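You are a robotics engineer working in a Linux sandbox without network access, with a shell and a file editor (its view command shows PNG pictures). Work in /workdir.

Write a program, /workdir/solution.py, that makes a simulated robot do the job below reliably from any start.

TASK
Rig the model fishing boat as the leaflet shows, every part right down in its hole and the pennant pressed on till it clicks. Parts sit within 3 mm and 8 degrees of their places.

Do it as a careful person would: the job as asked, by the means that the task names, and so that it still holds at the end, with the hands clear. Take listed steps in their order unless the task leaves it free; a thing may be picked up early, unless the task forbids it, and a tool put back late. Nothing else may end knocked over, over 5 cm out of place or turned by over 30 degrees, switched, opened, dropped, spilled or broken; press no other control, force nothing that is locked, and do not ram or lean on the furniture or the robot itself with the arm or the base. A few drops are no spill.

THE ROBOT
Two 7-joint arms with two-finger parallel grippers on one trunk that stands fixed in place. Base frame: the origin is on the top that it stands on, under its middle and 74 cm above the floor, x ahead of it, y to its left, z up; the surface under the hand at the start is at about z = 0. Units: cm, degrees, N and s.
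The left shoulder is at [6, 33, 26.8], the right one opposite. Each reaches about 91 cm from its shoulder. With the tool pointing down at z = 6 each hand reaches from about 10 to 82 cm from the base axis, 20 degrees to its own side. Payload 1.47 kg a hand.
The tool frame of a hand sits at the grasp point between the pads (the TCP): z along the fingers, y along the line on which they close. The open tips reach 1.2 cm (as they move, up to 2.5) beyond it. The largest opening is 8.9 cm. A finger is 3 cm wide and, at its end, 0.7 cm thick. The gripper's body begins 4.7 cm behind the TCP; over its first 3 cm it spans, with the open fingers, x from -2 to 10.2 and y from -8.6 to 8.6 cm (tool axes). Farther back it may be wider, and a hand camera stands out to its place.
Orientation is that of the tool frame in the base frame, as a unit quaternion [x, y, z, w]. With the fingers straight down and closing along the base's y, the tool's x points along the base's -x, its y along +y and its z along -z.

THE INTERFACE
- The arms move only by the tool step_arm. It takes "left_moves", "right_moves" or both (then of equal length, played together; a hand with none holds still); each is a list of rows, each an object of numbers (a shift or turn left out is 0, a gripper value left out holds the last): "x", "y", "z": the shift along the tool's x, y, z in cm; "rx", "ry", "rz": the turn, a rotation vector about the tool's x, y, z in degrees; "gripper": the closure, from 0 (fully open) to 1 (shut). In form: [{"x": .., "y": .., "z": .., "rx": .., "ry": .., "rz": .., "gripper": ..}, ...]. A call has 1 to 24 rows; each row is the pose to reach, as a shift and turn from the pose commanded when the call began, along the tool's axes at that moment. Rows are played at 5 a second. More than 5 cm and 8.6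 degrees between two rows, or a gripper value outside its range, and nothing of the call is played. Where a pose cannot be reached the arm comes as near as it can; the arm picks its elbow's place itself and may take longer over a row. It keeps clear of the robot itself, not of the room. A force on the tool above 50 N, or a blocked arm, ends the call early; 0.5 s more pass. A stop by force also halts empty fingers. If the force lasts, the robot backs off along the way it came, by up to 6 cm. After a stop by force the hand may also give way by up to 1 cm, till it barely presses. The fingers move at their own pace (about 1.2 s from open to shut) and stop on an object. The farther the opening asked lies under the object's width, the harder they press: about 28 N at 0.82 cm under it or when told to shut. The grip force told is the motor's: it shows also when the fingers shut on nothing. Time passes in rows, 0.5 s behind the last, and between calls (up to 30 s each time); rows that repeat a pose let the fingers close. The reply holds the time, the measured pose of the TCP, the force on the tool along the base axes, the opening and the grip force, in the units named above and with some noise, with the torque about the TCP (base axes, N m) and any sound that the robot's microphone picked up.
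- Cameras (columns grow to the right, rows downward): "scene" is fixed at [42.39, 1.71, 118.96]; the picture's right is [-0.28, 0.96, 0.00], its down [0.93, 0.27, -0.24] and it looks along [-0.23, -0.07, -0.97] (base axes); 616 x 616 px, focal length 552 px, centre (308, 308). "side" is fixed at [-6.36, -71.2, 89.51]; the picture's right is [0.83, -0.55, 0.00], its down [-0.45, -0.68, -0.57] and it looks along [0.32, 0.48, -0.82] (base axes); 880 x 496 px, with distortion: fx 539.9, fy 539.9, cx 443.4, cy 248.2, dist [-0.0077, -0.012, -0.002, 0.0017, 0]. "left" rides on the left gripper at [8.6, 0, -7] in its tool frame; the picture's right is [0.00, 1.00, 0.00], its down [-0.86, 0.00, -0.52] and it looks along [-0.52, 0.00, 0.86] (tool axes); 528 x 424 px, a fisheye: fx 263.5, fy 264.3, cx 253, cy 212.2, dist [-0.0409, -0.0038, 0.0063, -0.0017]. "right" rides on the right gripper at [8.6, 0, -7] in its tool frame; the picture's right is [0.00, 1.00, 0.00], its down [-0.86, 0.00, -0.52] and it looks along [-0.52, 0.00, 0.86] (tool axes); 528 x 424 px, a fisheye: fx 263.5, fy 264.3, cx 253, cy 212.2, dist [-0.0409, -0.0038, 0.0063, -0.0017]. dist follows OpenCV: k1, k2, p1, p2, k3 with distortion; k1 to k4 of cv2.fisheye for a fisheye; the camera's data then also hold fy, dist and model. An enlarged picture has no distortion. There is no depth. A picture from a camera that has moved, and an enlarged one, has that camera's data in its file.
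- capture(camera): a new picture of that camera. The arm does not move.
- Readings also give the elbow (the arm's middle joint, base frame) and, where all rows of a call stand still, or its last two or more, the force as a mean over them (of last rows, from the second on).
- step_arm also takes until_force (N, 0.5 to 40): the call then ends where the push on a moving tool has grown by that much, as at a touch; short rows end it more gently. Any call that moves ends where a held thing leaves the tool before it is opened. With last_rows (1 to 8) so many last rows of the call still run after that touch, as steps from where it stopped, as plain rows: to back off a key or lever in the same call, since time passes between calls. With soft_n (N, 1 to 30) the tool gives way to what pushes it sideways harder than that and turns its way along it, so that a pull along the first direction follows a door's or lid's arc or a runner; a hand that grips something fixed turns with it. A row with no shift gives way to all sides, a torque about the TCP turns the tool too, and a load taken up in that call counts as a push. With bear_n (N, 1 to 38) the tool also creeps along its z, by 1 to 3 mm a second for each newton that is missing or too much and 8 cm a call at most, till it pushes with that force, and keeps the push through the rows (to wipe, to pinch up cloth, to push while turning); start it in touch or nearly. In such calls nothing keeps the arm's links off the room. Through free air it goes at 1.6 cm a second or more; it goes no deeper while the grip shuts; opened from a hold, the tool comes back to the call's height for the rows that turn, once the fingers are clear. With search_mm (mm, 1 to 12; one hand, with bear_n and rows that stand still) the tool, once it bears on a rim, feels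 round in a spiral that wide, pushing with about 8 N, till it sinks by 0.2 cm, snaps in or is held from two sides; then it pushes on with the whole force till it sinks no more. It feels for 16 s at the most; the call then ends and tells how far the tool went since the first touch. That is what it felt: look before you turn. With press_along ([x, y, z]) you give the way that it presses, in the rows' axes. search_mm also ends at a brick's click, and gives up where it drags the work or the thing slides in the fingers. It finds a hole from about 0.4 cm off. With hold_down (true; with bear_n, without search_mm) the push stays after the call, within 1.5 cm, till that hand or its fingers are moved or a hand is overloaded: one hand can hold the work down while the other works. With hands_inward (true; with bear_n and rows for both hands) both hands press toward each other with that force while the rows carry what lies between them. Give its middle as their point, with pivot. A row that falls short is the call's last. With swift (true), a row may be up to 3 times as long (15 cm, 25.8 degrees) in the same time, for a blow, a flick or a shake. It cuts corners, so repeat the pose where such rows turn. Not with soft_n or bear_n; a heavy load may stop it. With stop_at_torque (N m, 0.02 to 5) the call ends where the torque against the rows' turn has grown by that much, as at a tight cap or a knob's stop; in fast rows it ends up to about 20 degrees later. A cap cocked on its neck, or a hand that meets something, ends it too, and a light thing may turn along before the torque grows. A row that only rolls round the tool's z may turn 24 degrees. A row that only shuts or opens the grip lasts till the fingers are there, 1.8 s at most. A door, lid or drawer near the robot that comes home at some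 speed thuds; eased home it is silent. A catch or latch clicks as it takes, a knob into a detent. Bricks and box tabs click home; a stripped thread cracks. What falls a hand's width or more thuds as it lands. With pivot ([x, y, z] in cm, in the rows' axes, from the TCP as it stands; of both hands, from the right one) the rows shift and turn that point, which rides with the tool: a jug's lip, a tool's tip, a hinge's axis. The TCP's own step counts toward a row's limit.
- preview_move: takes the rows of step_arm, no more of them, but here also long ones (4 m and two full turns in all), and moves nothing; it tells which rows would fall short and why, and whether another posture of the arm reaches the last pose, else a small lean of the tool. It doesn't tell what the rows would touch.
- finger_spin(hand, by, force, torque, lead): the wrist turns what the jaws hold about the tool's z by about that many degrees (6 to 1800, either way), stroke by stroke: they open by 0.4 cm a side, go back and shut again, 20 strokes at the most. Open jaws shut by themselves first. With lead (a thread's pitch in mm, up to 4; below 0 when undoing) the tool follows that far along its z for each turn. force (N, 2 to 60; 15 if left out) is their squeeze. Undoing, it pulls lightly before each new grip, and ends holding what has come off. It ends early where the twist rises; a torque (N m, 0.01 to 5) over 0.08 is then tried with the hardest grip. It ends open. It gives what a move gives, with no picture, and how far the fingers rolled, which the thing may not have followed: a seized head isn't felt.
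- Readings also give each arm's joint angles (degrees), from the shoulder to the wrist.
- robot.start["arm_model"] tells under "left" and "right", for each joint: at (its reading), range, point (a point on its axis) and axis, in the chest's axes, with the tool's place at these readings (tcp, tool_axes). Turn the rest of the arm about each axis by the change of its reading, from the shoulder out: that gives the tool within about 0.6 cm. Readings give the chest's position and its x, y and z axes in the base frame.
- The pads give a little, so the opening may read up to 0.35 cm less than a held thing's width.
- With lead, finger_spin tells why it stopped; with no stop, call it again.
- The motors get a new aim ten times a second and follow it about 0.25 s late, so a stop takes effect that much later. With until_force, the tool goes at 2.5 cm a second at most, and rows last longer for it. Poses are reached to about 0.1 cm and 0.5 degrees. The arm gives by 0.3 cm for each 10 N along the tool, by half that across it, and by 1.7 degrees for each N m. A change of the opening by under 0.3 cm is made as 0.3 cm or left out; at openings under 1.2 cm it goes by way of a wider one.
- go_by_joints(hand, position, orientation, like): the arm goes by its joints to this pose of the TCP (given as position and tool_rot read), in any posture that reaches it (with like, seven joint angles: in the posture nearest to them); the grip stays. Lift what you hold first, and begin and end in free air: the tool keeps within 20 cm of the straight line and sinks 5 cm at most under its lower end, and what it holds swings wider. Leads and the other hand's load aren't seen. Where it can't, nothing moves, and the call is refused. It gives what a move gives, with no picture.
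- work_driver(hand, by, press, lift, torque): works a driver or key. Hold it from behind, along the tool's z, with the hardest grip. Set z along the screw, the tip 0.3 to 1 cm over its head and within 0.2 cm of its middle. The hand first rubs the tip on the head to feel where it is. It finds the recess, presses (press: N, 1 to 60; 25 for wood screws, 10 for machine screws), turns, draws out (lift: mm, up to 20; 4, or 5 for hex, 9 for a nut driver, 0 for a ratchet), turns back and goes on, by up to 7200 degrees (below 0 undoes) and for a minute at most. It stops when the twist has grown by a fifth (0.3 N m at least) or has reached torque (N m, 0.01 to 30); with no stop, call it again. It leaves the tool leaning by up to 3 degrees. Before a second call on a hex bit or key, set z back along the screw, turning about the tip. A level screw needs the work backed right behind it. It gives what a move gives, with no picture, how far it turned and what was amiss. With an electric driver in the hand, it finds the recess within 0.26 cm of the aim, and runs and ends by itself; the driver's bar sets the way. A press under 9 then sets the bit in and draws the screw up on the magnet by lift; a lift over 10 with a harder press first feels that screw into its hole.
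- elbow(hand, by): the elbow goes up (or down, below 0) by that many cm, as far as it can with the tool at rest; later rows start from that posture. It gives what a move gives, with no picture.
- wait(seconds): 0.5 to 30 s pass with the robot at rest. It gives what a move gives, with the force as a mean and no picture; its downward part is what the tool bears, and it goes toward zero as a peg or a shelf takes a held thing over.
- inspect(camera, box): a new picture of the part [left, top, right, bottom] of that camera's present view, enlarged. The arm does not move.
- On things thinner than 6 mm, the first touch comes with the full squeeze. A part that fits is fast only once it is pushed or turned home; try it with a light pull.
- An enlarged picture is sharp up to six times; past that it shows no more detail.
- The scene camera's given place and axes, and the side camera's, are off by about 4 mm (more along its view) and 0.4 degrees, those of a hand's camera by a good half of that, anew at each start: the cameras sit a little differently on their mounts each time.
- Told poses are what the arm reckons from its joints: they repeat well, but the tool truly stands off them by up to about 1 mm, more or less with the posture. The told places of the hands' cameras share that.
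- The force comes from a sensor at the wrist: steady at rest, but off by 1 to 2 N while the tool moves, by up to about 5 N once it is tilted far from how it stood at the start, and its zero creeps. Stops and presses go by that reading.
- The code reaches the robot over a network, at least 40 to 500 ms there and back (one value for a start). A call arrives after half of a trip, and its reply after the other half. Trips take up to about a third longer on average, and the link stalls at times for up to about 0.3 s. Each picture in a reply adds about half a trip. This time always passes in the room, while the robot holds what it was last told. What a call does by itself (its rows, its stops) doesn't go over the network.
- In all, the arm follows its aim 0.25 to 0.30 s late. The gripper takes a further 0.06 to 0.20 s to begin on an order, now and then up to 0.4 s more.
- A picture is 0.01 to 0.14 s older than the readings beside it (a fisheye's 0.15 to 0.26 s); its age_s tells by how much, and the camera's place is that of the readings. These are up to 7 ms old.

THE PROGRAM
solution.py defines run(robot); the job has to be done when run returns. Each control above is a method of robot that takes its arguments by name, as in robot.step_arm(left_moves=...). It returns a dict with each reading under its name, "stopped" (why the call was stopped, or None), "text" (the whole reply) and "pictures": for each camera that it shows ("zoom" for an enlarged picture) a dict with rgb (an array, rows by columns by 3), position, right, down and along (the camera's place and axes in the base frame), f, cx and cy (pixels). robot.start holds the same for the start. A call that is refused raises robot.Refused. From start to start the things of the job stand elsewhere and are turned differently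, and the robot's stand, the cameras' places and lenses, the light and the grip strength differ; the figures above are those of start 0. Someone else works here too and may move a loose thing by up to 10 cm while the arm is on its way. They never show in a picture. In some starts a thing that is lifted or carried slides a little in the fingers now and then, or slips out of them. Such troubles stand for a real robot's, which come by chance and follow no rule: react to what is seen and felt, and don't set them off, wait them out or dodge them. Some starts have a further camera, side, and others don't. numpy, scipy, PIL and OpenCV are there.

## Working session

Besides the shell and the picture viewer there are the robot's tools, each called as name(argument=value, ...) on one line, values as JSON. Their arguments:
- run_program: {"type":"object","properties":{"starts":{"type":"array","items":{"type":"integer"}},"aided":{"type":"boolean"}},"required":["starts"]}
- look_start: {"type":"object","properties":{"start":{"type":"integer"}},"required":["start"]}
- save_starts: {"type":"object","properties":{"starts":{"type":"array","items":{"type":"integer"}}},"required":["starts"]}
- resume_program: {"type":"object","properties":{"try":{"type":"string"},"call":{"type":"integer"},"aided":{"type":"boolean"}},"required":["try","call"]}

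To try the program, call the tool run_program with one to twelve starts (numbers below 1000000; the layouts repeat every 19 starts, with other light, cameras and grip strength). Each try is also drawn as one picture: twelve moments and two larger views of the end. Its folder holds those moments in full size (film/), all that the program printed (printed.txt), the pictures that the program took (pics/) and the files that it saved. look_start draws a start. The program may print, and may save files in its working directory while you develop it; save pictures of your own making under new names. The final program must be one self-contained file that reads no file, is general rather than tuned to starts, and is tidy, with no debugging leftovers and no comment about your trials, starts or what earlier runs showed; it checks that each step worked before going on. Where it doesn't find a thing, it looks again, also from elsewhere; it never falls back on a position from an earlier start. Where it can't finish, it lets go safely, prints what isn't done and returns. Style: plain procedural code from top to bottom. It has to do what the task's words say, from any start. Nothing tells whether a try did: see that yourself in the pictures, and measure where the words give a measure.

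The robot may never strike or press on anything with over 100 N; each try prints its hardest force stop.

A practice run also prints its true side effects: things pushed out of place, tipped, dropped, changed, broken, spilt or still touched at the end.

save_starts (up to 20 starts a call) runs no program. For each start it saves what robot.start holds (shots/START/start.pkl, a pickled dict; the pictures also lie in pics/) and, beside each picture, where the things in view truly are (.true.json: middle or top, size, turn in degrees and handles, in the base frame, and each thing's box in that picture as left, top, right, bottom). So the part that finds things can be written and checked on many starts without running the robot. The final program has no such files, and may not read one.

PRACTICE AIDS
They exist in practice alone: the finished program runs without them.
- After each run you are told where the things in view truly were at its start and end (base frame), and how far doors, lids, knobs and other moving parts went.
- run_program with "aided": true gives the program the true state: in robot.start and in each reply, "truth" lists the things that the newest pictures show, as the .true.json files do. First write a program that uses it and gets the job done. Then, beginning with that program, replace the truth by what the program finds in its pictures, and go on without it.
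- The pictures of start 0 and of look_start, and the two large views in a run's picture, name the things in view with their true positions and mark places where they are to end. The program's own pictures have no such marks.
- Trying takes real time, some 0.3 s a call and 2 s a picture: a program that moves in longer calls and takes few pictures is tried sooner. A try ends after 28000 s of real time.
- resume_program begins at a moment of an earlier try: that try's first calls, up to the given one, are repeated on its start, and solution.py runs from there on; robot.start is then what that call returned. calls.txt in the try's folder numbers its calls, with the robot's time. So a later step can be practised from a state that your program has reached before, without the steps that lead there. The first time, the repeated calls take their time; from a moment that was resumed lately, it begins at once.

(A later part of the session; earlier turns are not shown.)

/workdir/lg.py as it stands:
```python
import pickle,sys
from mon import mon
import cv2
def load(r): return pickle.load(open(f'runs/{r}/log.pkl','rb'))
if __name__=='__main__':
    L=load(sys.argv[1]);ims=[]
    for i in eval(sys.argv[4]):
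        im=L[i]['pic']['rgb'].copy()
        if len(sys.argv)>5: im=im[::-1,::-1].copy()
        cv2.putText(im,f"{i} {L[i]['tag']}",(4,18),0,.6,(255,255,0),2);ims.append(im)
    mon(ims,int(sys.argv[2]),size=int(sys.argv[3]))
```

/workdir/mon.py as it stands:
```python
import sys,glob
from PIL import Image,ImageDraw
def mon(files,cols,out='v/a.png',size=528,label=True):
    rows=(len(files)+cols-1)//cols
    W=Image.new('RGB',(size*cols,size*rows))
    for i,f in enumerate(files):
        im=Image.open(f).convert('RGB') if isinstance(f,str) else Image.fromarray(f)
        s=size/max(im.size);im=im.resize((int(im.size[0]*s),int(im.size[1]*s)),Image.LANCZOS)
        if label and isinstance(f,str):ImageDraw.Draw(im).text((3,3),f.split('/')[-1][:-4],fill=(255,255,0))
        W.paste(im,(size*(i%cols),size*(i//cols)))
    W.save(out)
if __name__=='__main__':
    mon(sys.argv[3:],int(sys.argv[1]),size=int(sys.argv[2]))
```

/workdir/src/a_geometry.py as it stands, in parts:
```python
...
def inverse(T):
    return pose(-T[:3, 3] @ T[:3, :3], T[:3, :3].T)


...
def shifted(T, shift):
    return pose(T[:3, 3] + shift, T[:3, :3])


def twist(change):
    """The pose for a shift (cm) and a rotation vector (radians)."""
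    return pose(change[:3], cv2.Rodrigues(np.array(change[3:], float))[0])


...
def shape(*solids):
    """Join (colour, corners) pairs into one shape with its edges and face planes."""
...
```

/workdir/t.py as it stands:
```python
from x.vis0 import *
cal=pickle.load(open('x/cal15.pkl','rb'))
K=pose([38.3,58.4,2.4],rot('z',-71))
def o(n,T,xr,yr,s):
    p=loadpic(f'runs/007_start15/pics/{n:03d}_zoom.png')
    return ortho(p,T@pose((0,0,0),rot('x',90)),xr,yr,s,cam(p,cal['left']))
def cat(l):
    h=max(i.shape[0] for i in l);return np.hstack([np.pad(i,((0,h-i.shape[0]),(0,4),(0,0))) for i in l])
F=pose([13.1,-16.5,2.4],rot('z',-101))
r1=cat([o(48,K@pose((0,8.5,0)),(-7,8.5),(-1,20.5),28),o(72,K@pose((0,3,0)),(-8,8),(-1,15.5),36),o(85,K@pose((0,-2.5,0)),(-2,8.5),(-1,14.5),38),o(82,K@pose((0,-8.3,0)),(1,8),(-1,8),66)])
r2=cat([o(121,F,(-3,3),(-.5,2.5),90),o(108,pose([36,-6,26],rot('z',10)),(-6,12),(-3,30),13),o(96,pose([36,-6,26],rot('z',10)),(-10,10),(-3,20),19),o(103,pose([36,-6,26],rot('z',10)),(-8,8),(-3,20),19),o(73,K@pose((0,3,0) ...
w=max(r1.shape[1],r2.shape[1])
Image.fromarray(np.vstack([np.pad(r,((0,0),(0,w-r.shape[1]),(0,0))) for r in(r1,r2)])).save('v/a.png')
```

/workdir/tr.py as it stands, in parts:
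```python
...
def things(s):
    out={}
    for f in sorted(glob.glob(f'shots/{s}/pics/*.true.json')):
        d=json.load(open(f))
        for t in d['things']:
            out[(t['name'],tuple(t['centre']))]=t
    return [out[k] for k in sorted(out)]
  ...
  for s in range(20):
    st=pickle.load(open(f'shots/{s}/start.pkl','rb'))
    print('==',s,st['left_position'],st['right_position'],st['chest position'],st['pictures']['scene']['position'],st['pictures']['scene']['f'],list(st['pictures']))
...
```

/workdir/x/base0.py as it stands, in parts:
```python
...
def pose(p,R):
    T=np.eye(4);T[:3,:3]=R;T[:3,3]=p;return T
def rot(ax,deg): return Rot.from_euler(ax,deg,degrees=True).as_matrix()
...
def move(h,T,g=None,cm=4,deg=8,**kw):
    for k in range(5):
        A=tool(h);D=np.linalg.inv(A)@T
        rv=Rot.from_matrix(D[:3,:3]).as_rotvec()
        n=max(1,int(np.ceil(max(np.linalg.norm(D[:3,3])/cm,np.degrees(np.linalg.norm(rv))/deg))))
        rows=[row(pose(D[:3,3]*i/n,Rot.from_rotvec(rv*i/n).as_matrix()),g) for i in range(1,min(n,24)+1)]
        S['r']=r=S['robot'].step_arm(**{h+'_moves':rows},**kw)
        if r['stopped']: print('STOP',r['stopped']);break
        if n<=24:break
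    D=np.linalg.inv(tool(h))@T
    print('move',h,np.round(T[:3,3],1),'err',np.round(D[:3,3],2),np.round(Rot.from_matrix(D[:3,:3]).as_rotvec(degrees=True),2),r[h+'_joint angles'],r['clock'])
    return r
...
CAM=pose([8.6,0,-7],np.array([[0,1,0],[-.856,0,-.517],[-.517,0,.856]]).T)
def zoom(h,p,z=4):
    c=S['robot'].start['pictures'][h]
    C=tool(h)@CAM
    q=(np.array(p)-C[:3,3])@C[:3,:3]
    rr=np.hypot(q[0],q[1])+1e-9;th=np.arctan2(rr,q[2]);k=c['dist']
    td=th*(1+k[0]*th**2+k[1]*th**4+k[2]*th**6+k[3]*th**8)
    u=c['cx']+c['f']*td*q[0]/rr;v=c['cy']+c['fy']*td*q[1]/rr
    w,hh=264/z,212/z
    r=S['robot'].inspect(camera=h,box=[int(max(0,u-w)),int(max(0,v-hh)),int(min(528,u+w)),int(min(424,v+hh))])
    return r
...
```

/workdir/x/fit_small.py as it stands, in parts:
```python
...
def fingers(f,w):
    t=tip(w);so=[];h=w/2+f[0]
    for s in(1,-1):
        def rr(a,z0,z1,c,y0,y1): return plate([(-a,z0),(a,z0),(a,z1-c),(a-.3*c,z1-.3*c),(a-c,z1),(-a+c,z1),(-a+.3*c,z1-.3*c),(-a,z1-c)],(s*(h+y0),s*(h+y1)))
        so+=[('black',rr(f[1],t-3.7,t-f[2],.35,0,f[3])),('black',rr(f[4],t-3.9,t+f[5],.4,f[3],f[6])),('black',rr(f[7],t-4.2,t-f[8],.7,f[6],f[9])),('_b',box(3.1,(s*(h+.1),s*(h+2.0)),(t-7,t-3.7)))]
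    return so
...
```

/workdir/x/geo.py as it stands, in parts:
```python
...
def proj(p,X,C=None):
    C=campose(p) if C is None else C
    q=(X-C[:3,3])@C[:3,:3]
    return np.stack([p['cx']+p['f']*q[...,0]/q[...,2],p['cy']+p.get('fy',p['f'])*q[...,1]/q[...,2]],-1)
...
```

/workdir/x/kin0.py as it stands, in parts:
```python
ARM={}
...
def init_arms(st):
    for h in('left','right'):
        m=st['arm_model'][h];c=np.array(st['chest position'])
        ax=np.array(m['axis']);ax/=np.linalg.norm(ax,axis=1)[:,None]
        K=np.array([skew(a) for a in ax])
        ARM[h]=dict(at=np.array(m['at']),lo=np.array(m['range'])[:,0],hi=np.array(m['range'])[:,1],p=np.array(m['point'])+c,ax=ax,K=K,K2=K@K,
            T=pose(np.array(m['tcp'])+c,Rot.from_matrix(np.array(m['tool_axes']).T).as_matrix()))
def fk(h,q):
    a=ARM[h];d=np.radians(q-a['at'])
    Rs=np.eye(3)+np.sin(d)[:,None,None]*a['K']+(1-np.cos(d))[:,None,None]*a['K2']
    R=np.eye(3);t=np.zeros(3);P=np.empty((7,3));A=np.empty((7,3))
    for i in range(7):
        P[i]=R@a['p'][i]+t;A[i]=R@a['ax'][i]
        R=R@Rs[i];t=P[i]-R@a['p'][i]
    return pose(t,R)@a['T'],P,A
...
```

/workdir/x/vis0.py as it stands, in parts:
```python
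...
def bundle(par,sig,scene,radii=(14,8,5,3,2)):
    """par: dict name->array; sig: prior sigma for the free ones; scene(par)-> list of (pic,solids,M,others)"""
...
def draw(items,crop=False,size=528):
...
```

View /workdir/v/a.png

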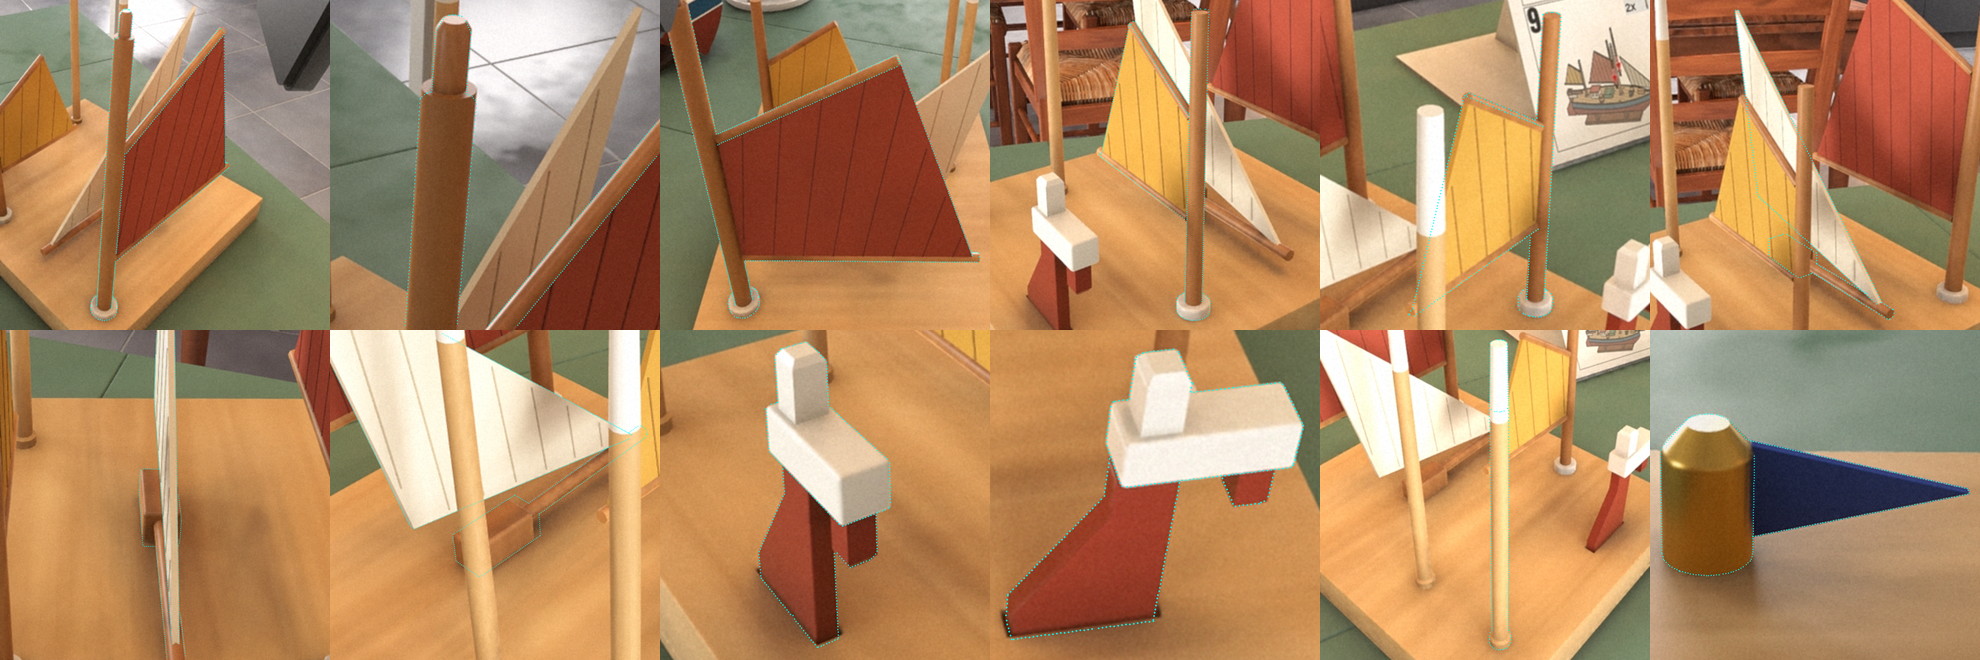

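```bash
cd /workdir
cat x/base0.py x/kin0.py - > t.py <<'E'
from x.geo import *
def links(h,q):
    a=ARM[h];out=[np.eye(4)];T=np.eye(4)
    _,P,A=fk(h,np.zeros(7))
    for i in range(7):
        R=Rot.from_rotvec(A[i]*np.radians(q[i])).as_matrix();T=T@pose(P[i]-R@P[i],R);out.append(T)
    return out,P[0]
data=[]
for s in range(20):
    st=pickle.load(open(f'shots/{s}/start.pkl','rb'));init_arms(st)
    for c in('scene','side'):
        p=st['pictures'][c];im=cv2.GaussianBlur(p['rgb'].astype(float),(0,0),1)+5
        bg=((im[...,1]>im[...,0]*1.06)&(im[...,1]>im[...,2]*1.06))|(im[...,0]>im[...,2]*1.7)
        for h in('left','right'):data.append((p,bg,links(h,st[h+'_joint angles'])))
tiles=[]
for k,zr in [(0,(-27,-5)),(1,(-14,12)),(2,(-10,26)),(3,(14,40)),(4,(20,52)),(5,(42,74)),(6,(54,78)),(-1,(0,60))]:
    g=np.stack(np.meshgrid(np.arange(-18,18.1,1),np.arange(-18,18.1,1),np.arange(zr[0],zr[1]+.1,1),indexing='ij'),-1)
    cnt=np.zeros(g.shape[:3])
    for p,bg,(L,S0) in data:
        X=(g+S0)@L[k][:3,:3].T+L[k][:3,3] if k>=0 else g
        uv=proj(p,X).astype(int);ok=(uv>=0).all(-1)&(uv[...,0]<bg.shape[1])&(uv[...,1]<bg.shape[0])
        cnt[ok]+=bg[uv[ok][:,1],uv[ok][:,0]]
    occ=cnt<=1;col=[]
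    for ax in(1,0):
        im=(np.clip(occ.sum(ax).T[::-1]*18,0,200)+55*occ.any(ax).T[::-1]).astype(np.uint8)
        im=cv2.cvtColor(cv2.resize(im,None,fx=6,fy=6,interpolation=0),8)
        for x in range(-15,16,5):
            cv2.putText(im,str(x),((x+18)*6-6,10),0,.33,(0,255,255))
            for z in range(zr[0]//5*5,zr[1],5): cv2.circle(im,((x+18)*6+3,(zr[1]-z)*6+3),1,(255,0,0),-1);cv2.putText(im,str(z),(0,(zr[1]-z)*6+6),0,.33,(0,255,255))
        col.append(np.pad(im[-226:],((0,max(0,226-im.shape[0])+4),(0,4),(0,0)),constant_values=60))
    tiles.append(np.vstack(col))
Image.fromarray(np.hstack(tiles)).save('v/a.png')
E
python3 t.py
```

```text
(no output)
```

View /workdir/v/a.png

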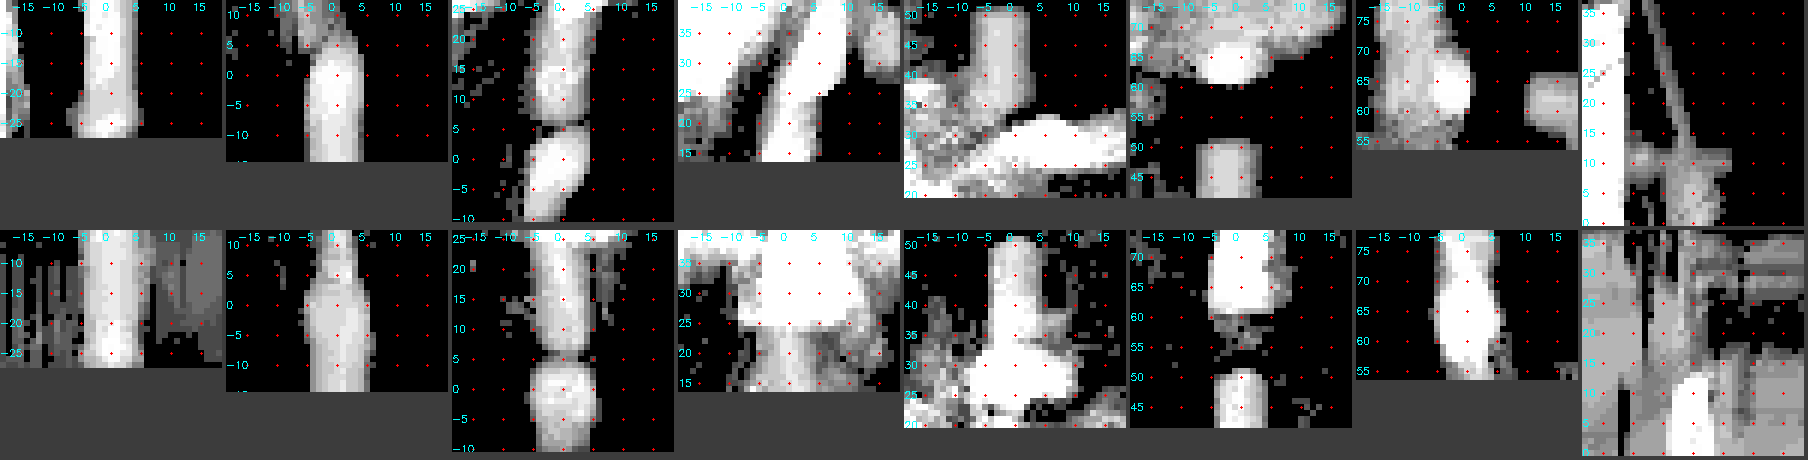

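```bash
cd /workdir; sed -i 's/X=(g+S0)@L/X=(g*[1,-np.sign(S0[1]),1]+S0)@L/; s/occ=cnt<=1/occ=cnt<=0/' t.py; python3 t.py
```

```text
(no output)
```

View /workdir/v/a.png

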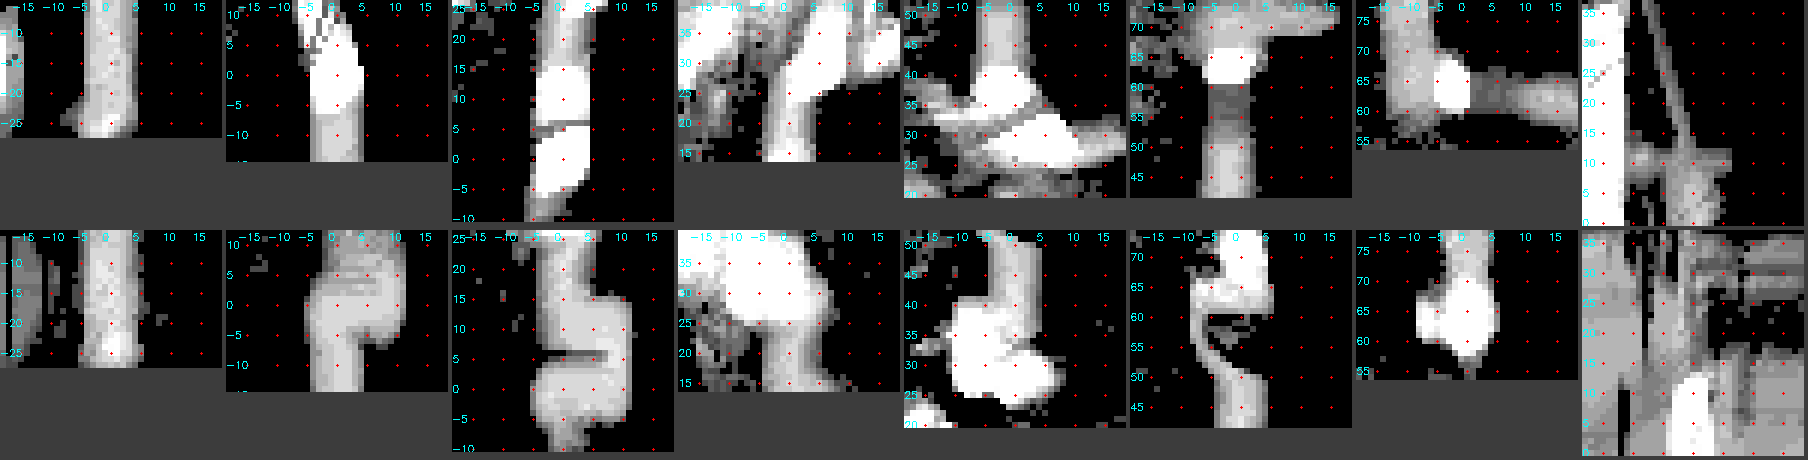

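```bash
cd /workdir; cat > t.py <<'E'
from x.vis0 import *
from lg import load
from mon import mon
from x.fit_small import fingers
L=load('006_start15');H=pose([22.9,19.7,8],rot('z',-97));cal=pickle.load(open('x/cal15.pkl','rb'))
FS=shape(*fingers([-.05,1.5,0,.2,1.6,.1,.7,.8,.7,1.4],8.87));CAM=pose([8.6,0,-7],np.array([[0,1,0],[-.856,0,-.517],[-.517,0,.856]]).T)
xs=np.linspace(-16.5,16.5,13)
w=np.interp(xs,[-16.5,-13.2,-10,-6.6,-3.3,0,3.3,6.6,10,13.2,16.5],[3.3,4.15,4.8,5.3,5.55,5.6,5.45,4.9,3.9,2.35,.35])
def scene(p):
    w=p['w'];b,z0,z1,x0,x1=p['r']
    so=[('white',np.array([(xs[j],s*(w[j]-d),z) for j in(i,i+1) for d in(0,b) for z in(z0,z1)])) for i in range(12) for s in(1,-1)]+[('white',box((x0,x1),6.4,(z0,z1))),('_d',np.array([(x,s*(y-.1),z) for x,y in zip(xs*.995,w) for s in(1,-1) for z in(0,-1)]))]
    return [(l['pic'],so,inverse(shifted(cam(l['pic'],cal[l['h']]),cal['d'][i//3]))@H@twist(cal['H']),[(FS,inverse(CAM@twist(cal[l['h']])))]) for i,l in enumerate(L[:24])]
p=bundle(dict(w=w,r=[.28,-.1,.2,-16.55,-16.3]),dict(w=.1,r=.1),scene,(6,4,3,2))
print(p)
mon([draw(scene(p))[i] for i in(6,11)]+[L[28]['pic']['rgb']],3,size=500)
E
python3 t.py
```

```text
n 10905 rms 0.394
{'w': array([3.384, 4.1  , 4.689, 5.139, 5.456, 5.635, 5.679, 5.571, 5.196, 4.528, 3.528, 2.137, 0.441]), 'r': array([  0.35 ,   0.011,   0.03 , -16.652, -16.34 ])}
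```

View /workdir/v/a.png

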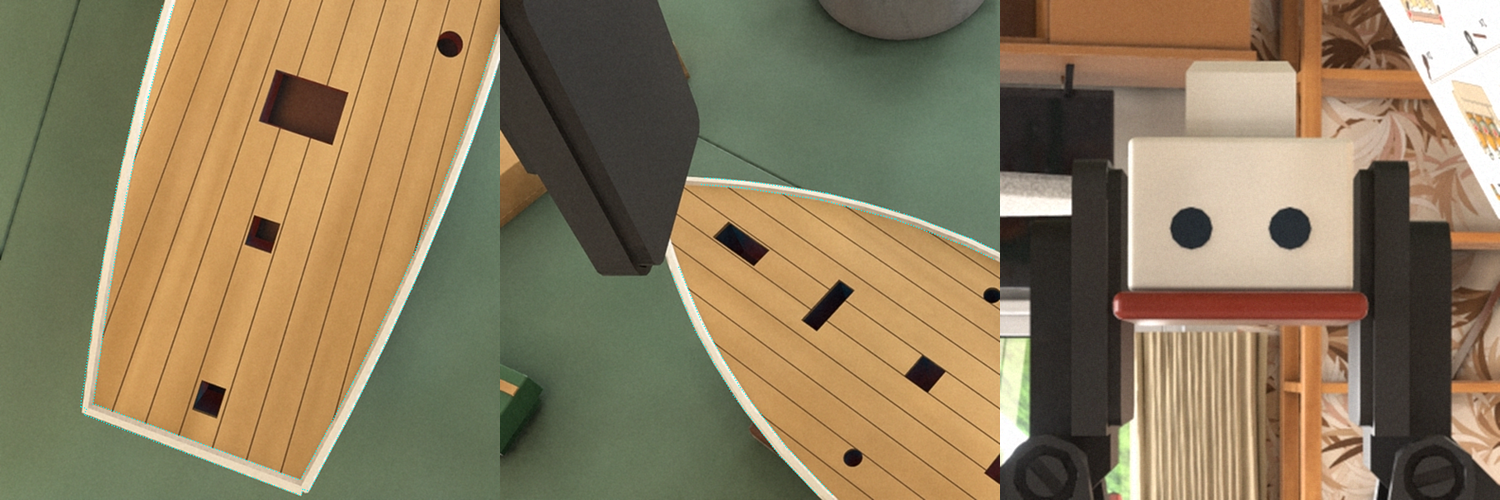

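```bash
cd /workdir && ls -la . src x runs shots | head -100 && cat src/a_geometry.py
```

```text
.:
total 68
drwxr-xr-x  9 agent agent 4096 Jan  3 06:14 .
drwxr-xr-x 22 root  root  4096 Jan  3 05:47 ..
-rw-r--r--  1 agent agent  428 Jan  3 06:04 lg.py
-rw-r--r--  1 agent agent  657 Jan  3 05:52 mon.py
drwxr-xr-x  2 agent agent 4096 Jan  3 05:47 pics
drwxr-xr-x  8 agent agent 4096 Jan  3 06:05 runs
drwxr-xr-x 22 agent agent 4096 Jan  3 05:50 shots
-rw-r--r--  1 agent agent 9912 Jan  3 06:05 solution.py
drwxr-xr-x  2 agent agent 4096 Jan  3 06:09 src
drwxr-xr-x  3 agent agent 4096 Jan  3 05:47 start0
-rw-r--r--  1 agent agent 1115 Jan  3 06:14 t.py
-rw-r--r--  1 agent agent  840 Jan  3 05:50 tr.py
drwxr-xr-x  2 agent agent 4096 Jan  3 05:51 v
drwxr-xr-x  2 agent agent 4096 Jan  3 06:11 x

runs:
total 32
drwxr-xr-x 8 agent agent 4096 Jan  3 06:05 .
drwxr-xr-x 9 agent agent 4096 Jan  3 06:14 ..
drwxr-xr-x 4 agent agent 4096 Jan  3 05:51 002_start1
drwxr-xr-x 4 agent agent 4096 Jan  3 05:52 003_start1
drwxr-xr-x 4 agent agent 4096 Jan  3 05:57 004_start15
drwxr-xr-x 4 agent agent 4096 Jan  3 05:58 005_start15
drwxr-xr-x 4 agent agent 4096 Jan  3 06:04 006_start15
drwxr-xr-x 4 agent agent 4096 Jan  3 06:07 007_start15

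shots:
total 88
drwxr-xr-x 22 agent agent 4096 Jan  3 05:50 .
drwxr-xr-x  9 agent agent 4096 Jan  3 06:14 ..
drwxr-xr-x  3 agent agent 4096 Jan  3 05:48 0
drwxr-xr-x  3 agent agent 4096 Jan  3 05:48 1
drwxr-xr-x  3 agent agent 4096 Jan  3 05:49 10
drwxr-xr-x  3 agent agent 4096 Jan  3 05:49 11
drwxr-xr-x  3 agent agent 4096 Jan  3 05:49 12
drwxr-xr-x  3 agent agent 4096 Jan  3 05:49 13
drwxr-xr-x  3 agent agent 4096 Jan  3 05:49 14
drwxr-xr-x  3 agent agent 4096 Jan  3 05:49 15
drwxr-xr-x  3 agent agent 4096 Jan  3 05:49 16
drwxr-xr-x  3 agent agent 4096 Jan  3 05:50 17
drwxr-xr-x  3 agent agent 4096 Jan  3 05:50 18
drwxr-xr-x  3 agent agent 4096 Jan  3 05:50 19
drwxr-xr-x  3 agent agent 4096 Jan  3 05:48 2
drwxr-xr-x  3 agent agent 4096 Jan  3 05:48 3
drwxr-xr-x  3 agent agent 4096 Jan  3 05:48 4
drwxr-xr-x  3 agent agent 4096 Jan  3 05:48 5
drwxr-xr-x  3 agent agent 4096 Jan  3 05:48 6
drwxr-xr-x  3 agent agent 4096 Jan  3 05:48 7
drwxr-xr-x  3 agent agent 4096 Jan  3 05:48 8
drwxr-xr-x  3 agent agent 4096 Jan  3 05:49 9

src:
total 16
drwxr-xr-x 2 agent agent 4096 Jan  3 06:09 .
drwxr-xr-x 9 agent agent 4096 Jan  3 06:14 ..
-rw-r--r-- 1 agent agent 4665 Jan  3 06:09 a_geometry.py

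x:
total 48
drwxr-xr-x 2 agent agent 4096 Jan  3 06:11 .
drwxr-xr-x 9 agent agent 4096 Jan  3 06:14 ..
-rw-r--r-- 1 agent agent 2405 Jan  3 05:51 base0.py
-rw-r--r-- 1 agent agent 1211 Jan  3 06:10 cal15.pkl
-rw-r--r-- 1 agent agent 3011 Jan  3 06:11 fit_big.py
-rw-r--r-- 1 agent agent 3505 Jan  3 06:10 fit_small.py
-rw-r--r-- 1 agent agent 1469 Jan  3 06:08 geo.py
-rw-r--r-- 1 agent agent 1429 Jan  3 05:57 kin0.py
-rw-r--r-- 1 agent agent 3380 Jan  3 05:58 mv0.py
-rw-r--r-- 1 agent agent 1916 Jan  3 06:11 small15.pkl
-rw-r--r-- 1 agent agent 4540 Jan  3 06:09 vis0.py
import numpy as np
import cv2
from scipy import ndimage
from scipy.spatial import ConvexHull, cKDTree
from scipy.spatial.transform import Rotation

# ---------------------------------------------------------------- poses (4 x 4, cm)

EX, EY, EZ = np.eye(3)


def pose(point=(0, 0, 0), axes=np.eye(3)):
    T = np.eye(4)
    T[:3, :3] = axes
    T[:3, 3] = point
    return T


def turn(axis, degrees):
    return cv2.Rodrigues(np.asarray(axis, float) * np.radians(degrees))[0]


def turn_vector(axes):
    return Rotation.from_matrix(axes).as_rotvec(degrees=True)


def turn_angle(axes):
    return np.degrees(np.arccos(np.clip((np.trace(axes[:3, :3]) - 1) / 2, -1, 1)))


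def inverse(T):
    return pose(-T[:3, 3] @ T[:3, :3], T[:3, :3].T)


def apply(T, points):
    return np.asarray(points) @ T[:3, :3].T + T[:3, 3]


def shifted(T, shift):
    return pose(T[:3, 3] + shift, T[:3, :3])


def twist(change):
    """The pose for a shift (cm) and a rotation vector (radians)."""
    return pose(change[:3], cv2.Rodrigues(np.array(change[3:], float))[0])


def unit(v):
    return v / (np.linalg.norm(v, axis=-1, keepdims=True) + 1e-12)


def heading(T):
    return np.degrees(np.arctan2(T[1, 0], T[0, 0]))


def blend(A, B, share):
    """The pose at that share of the straight way from A to B."""
    return pose(A[:3, 3] + (B[:3, 3] - A[:3, 3]) * share,
                A[:3, :3] @ turn(turn_vector(A[:3, :3].T @ B[:3, :3]), share))


# ---------------------------------------------------------------- shapes made of convex solids


def span(size):
    return (-size / 2, size / 2) if np.isscalar(size) else size


def box(x, y, z, bevel=0.0):
    """Corners of a box; each side is a length about zero or a (low, high) pair."""
    corners = np.array([(a, b, c) for a in span(x) for b in span(y) for c in span(z)], float)
    if not bevel:
        return corners
    inward = np.sign(corners.mean(0) - corners) * bevel
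    return np.vstack([corners + inward * (1 - axis) for axis in np.eye(3)])


def lathe(profile, at=(0, 0, 0), axes=np.eye(3), sides=20):
    """Corners of a round solid from (radius, height) pairs."""
    angles = np.arange(sides) * 2 * np.pi / sides
    rings = [(r * np.cos(a), r * np.sin(a), z) for r, z in profile for a in angles]
    return apply(pose(at, axes), rings)


def rod(start, end, radius, sides=12):
    along = unit(np.subtract(end, start))
    across = unit(np.cross(along, EY if abs(along[1]) < 0.9 else EX))
    axes = np.array([across, np.cross(along, across), along]).T
    length = np.linalg.norm(np.subtract(end, start))
    return lathe([(radius, 0), (radius, length)], start, axes, sides)


def plate(outline, thickness):
    """Corners of a flat solid from its outline in x and z."""
    return np.array([(x, y, z) for x, z in outline for y in span(thickness)], float)


def peg(x, y, length, at=(0, 0, 0)):
    """A square peg with a tapered end; a negative length points down."""
    shaft = box(x, y, (0, length - 0.2 * np.sign(length)))
    return np.vstack([shaft, box(x - 0.2, y - 0.2, (length, length))[::2]]) + at


def shape(*solids):
    """Join (colour, corners) pairs into one shape with its edges and face planes."""
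    corners, planes, first_plane, ends, normals, owner = [], [], [], [], [], []
    for number, (_, points) in enumerate(solids):
        skin = ConvexHull(points)
        faces = skin.equations
        for i, (triangle, neighbours) in enumerate(zip(skin.simplices, skin.neighbors)):
            for k, j in enumerate(neighbours):
                if i < j and faces[i, :3] @ faces[j, :3] < 0.99999:
                    ends.append(np.delete(triangle, k) + len(corners))
                    normals.append((faces[i, :3], faces[j, :3]))
                    owner.append(number)
        first_plane.append(len(planes))
        planes.extend(np.unique(np.round(faces, 5), axis=0))
        corners.extend(points)
    return dict(solids=solids, corners=np.array(corners), planes=np.array(planes),
                first_plane=first_plane, ends=np.array(ends), normals=np.array(normals),
                owner=np.array(owner), colours=np.array([colour for colour, _ in solids]))


def ray_hits(body, eye, targets):
    """For each ray and solid: the share of the way to the target at which it enters, or inf."""
    planes = body["planes"]
    slope = (targets - eye) @ planes[:, :3].T + 1e-12
    share = -(planes[:, :3] @ eye + planes[:, 3]) / slope
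    enter = np.maximum.reduceat(np.where(slope < 0, share, 0), body["first_plane"], axis=1)
    leave = np.minimum.reduceat(np.where(slope > 0, share, np.inf), body["first_plane"], axis=1)
    return np.where(enter < leave, enter, np.inf)
```

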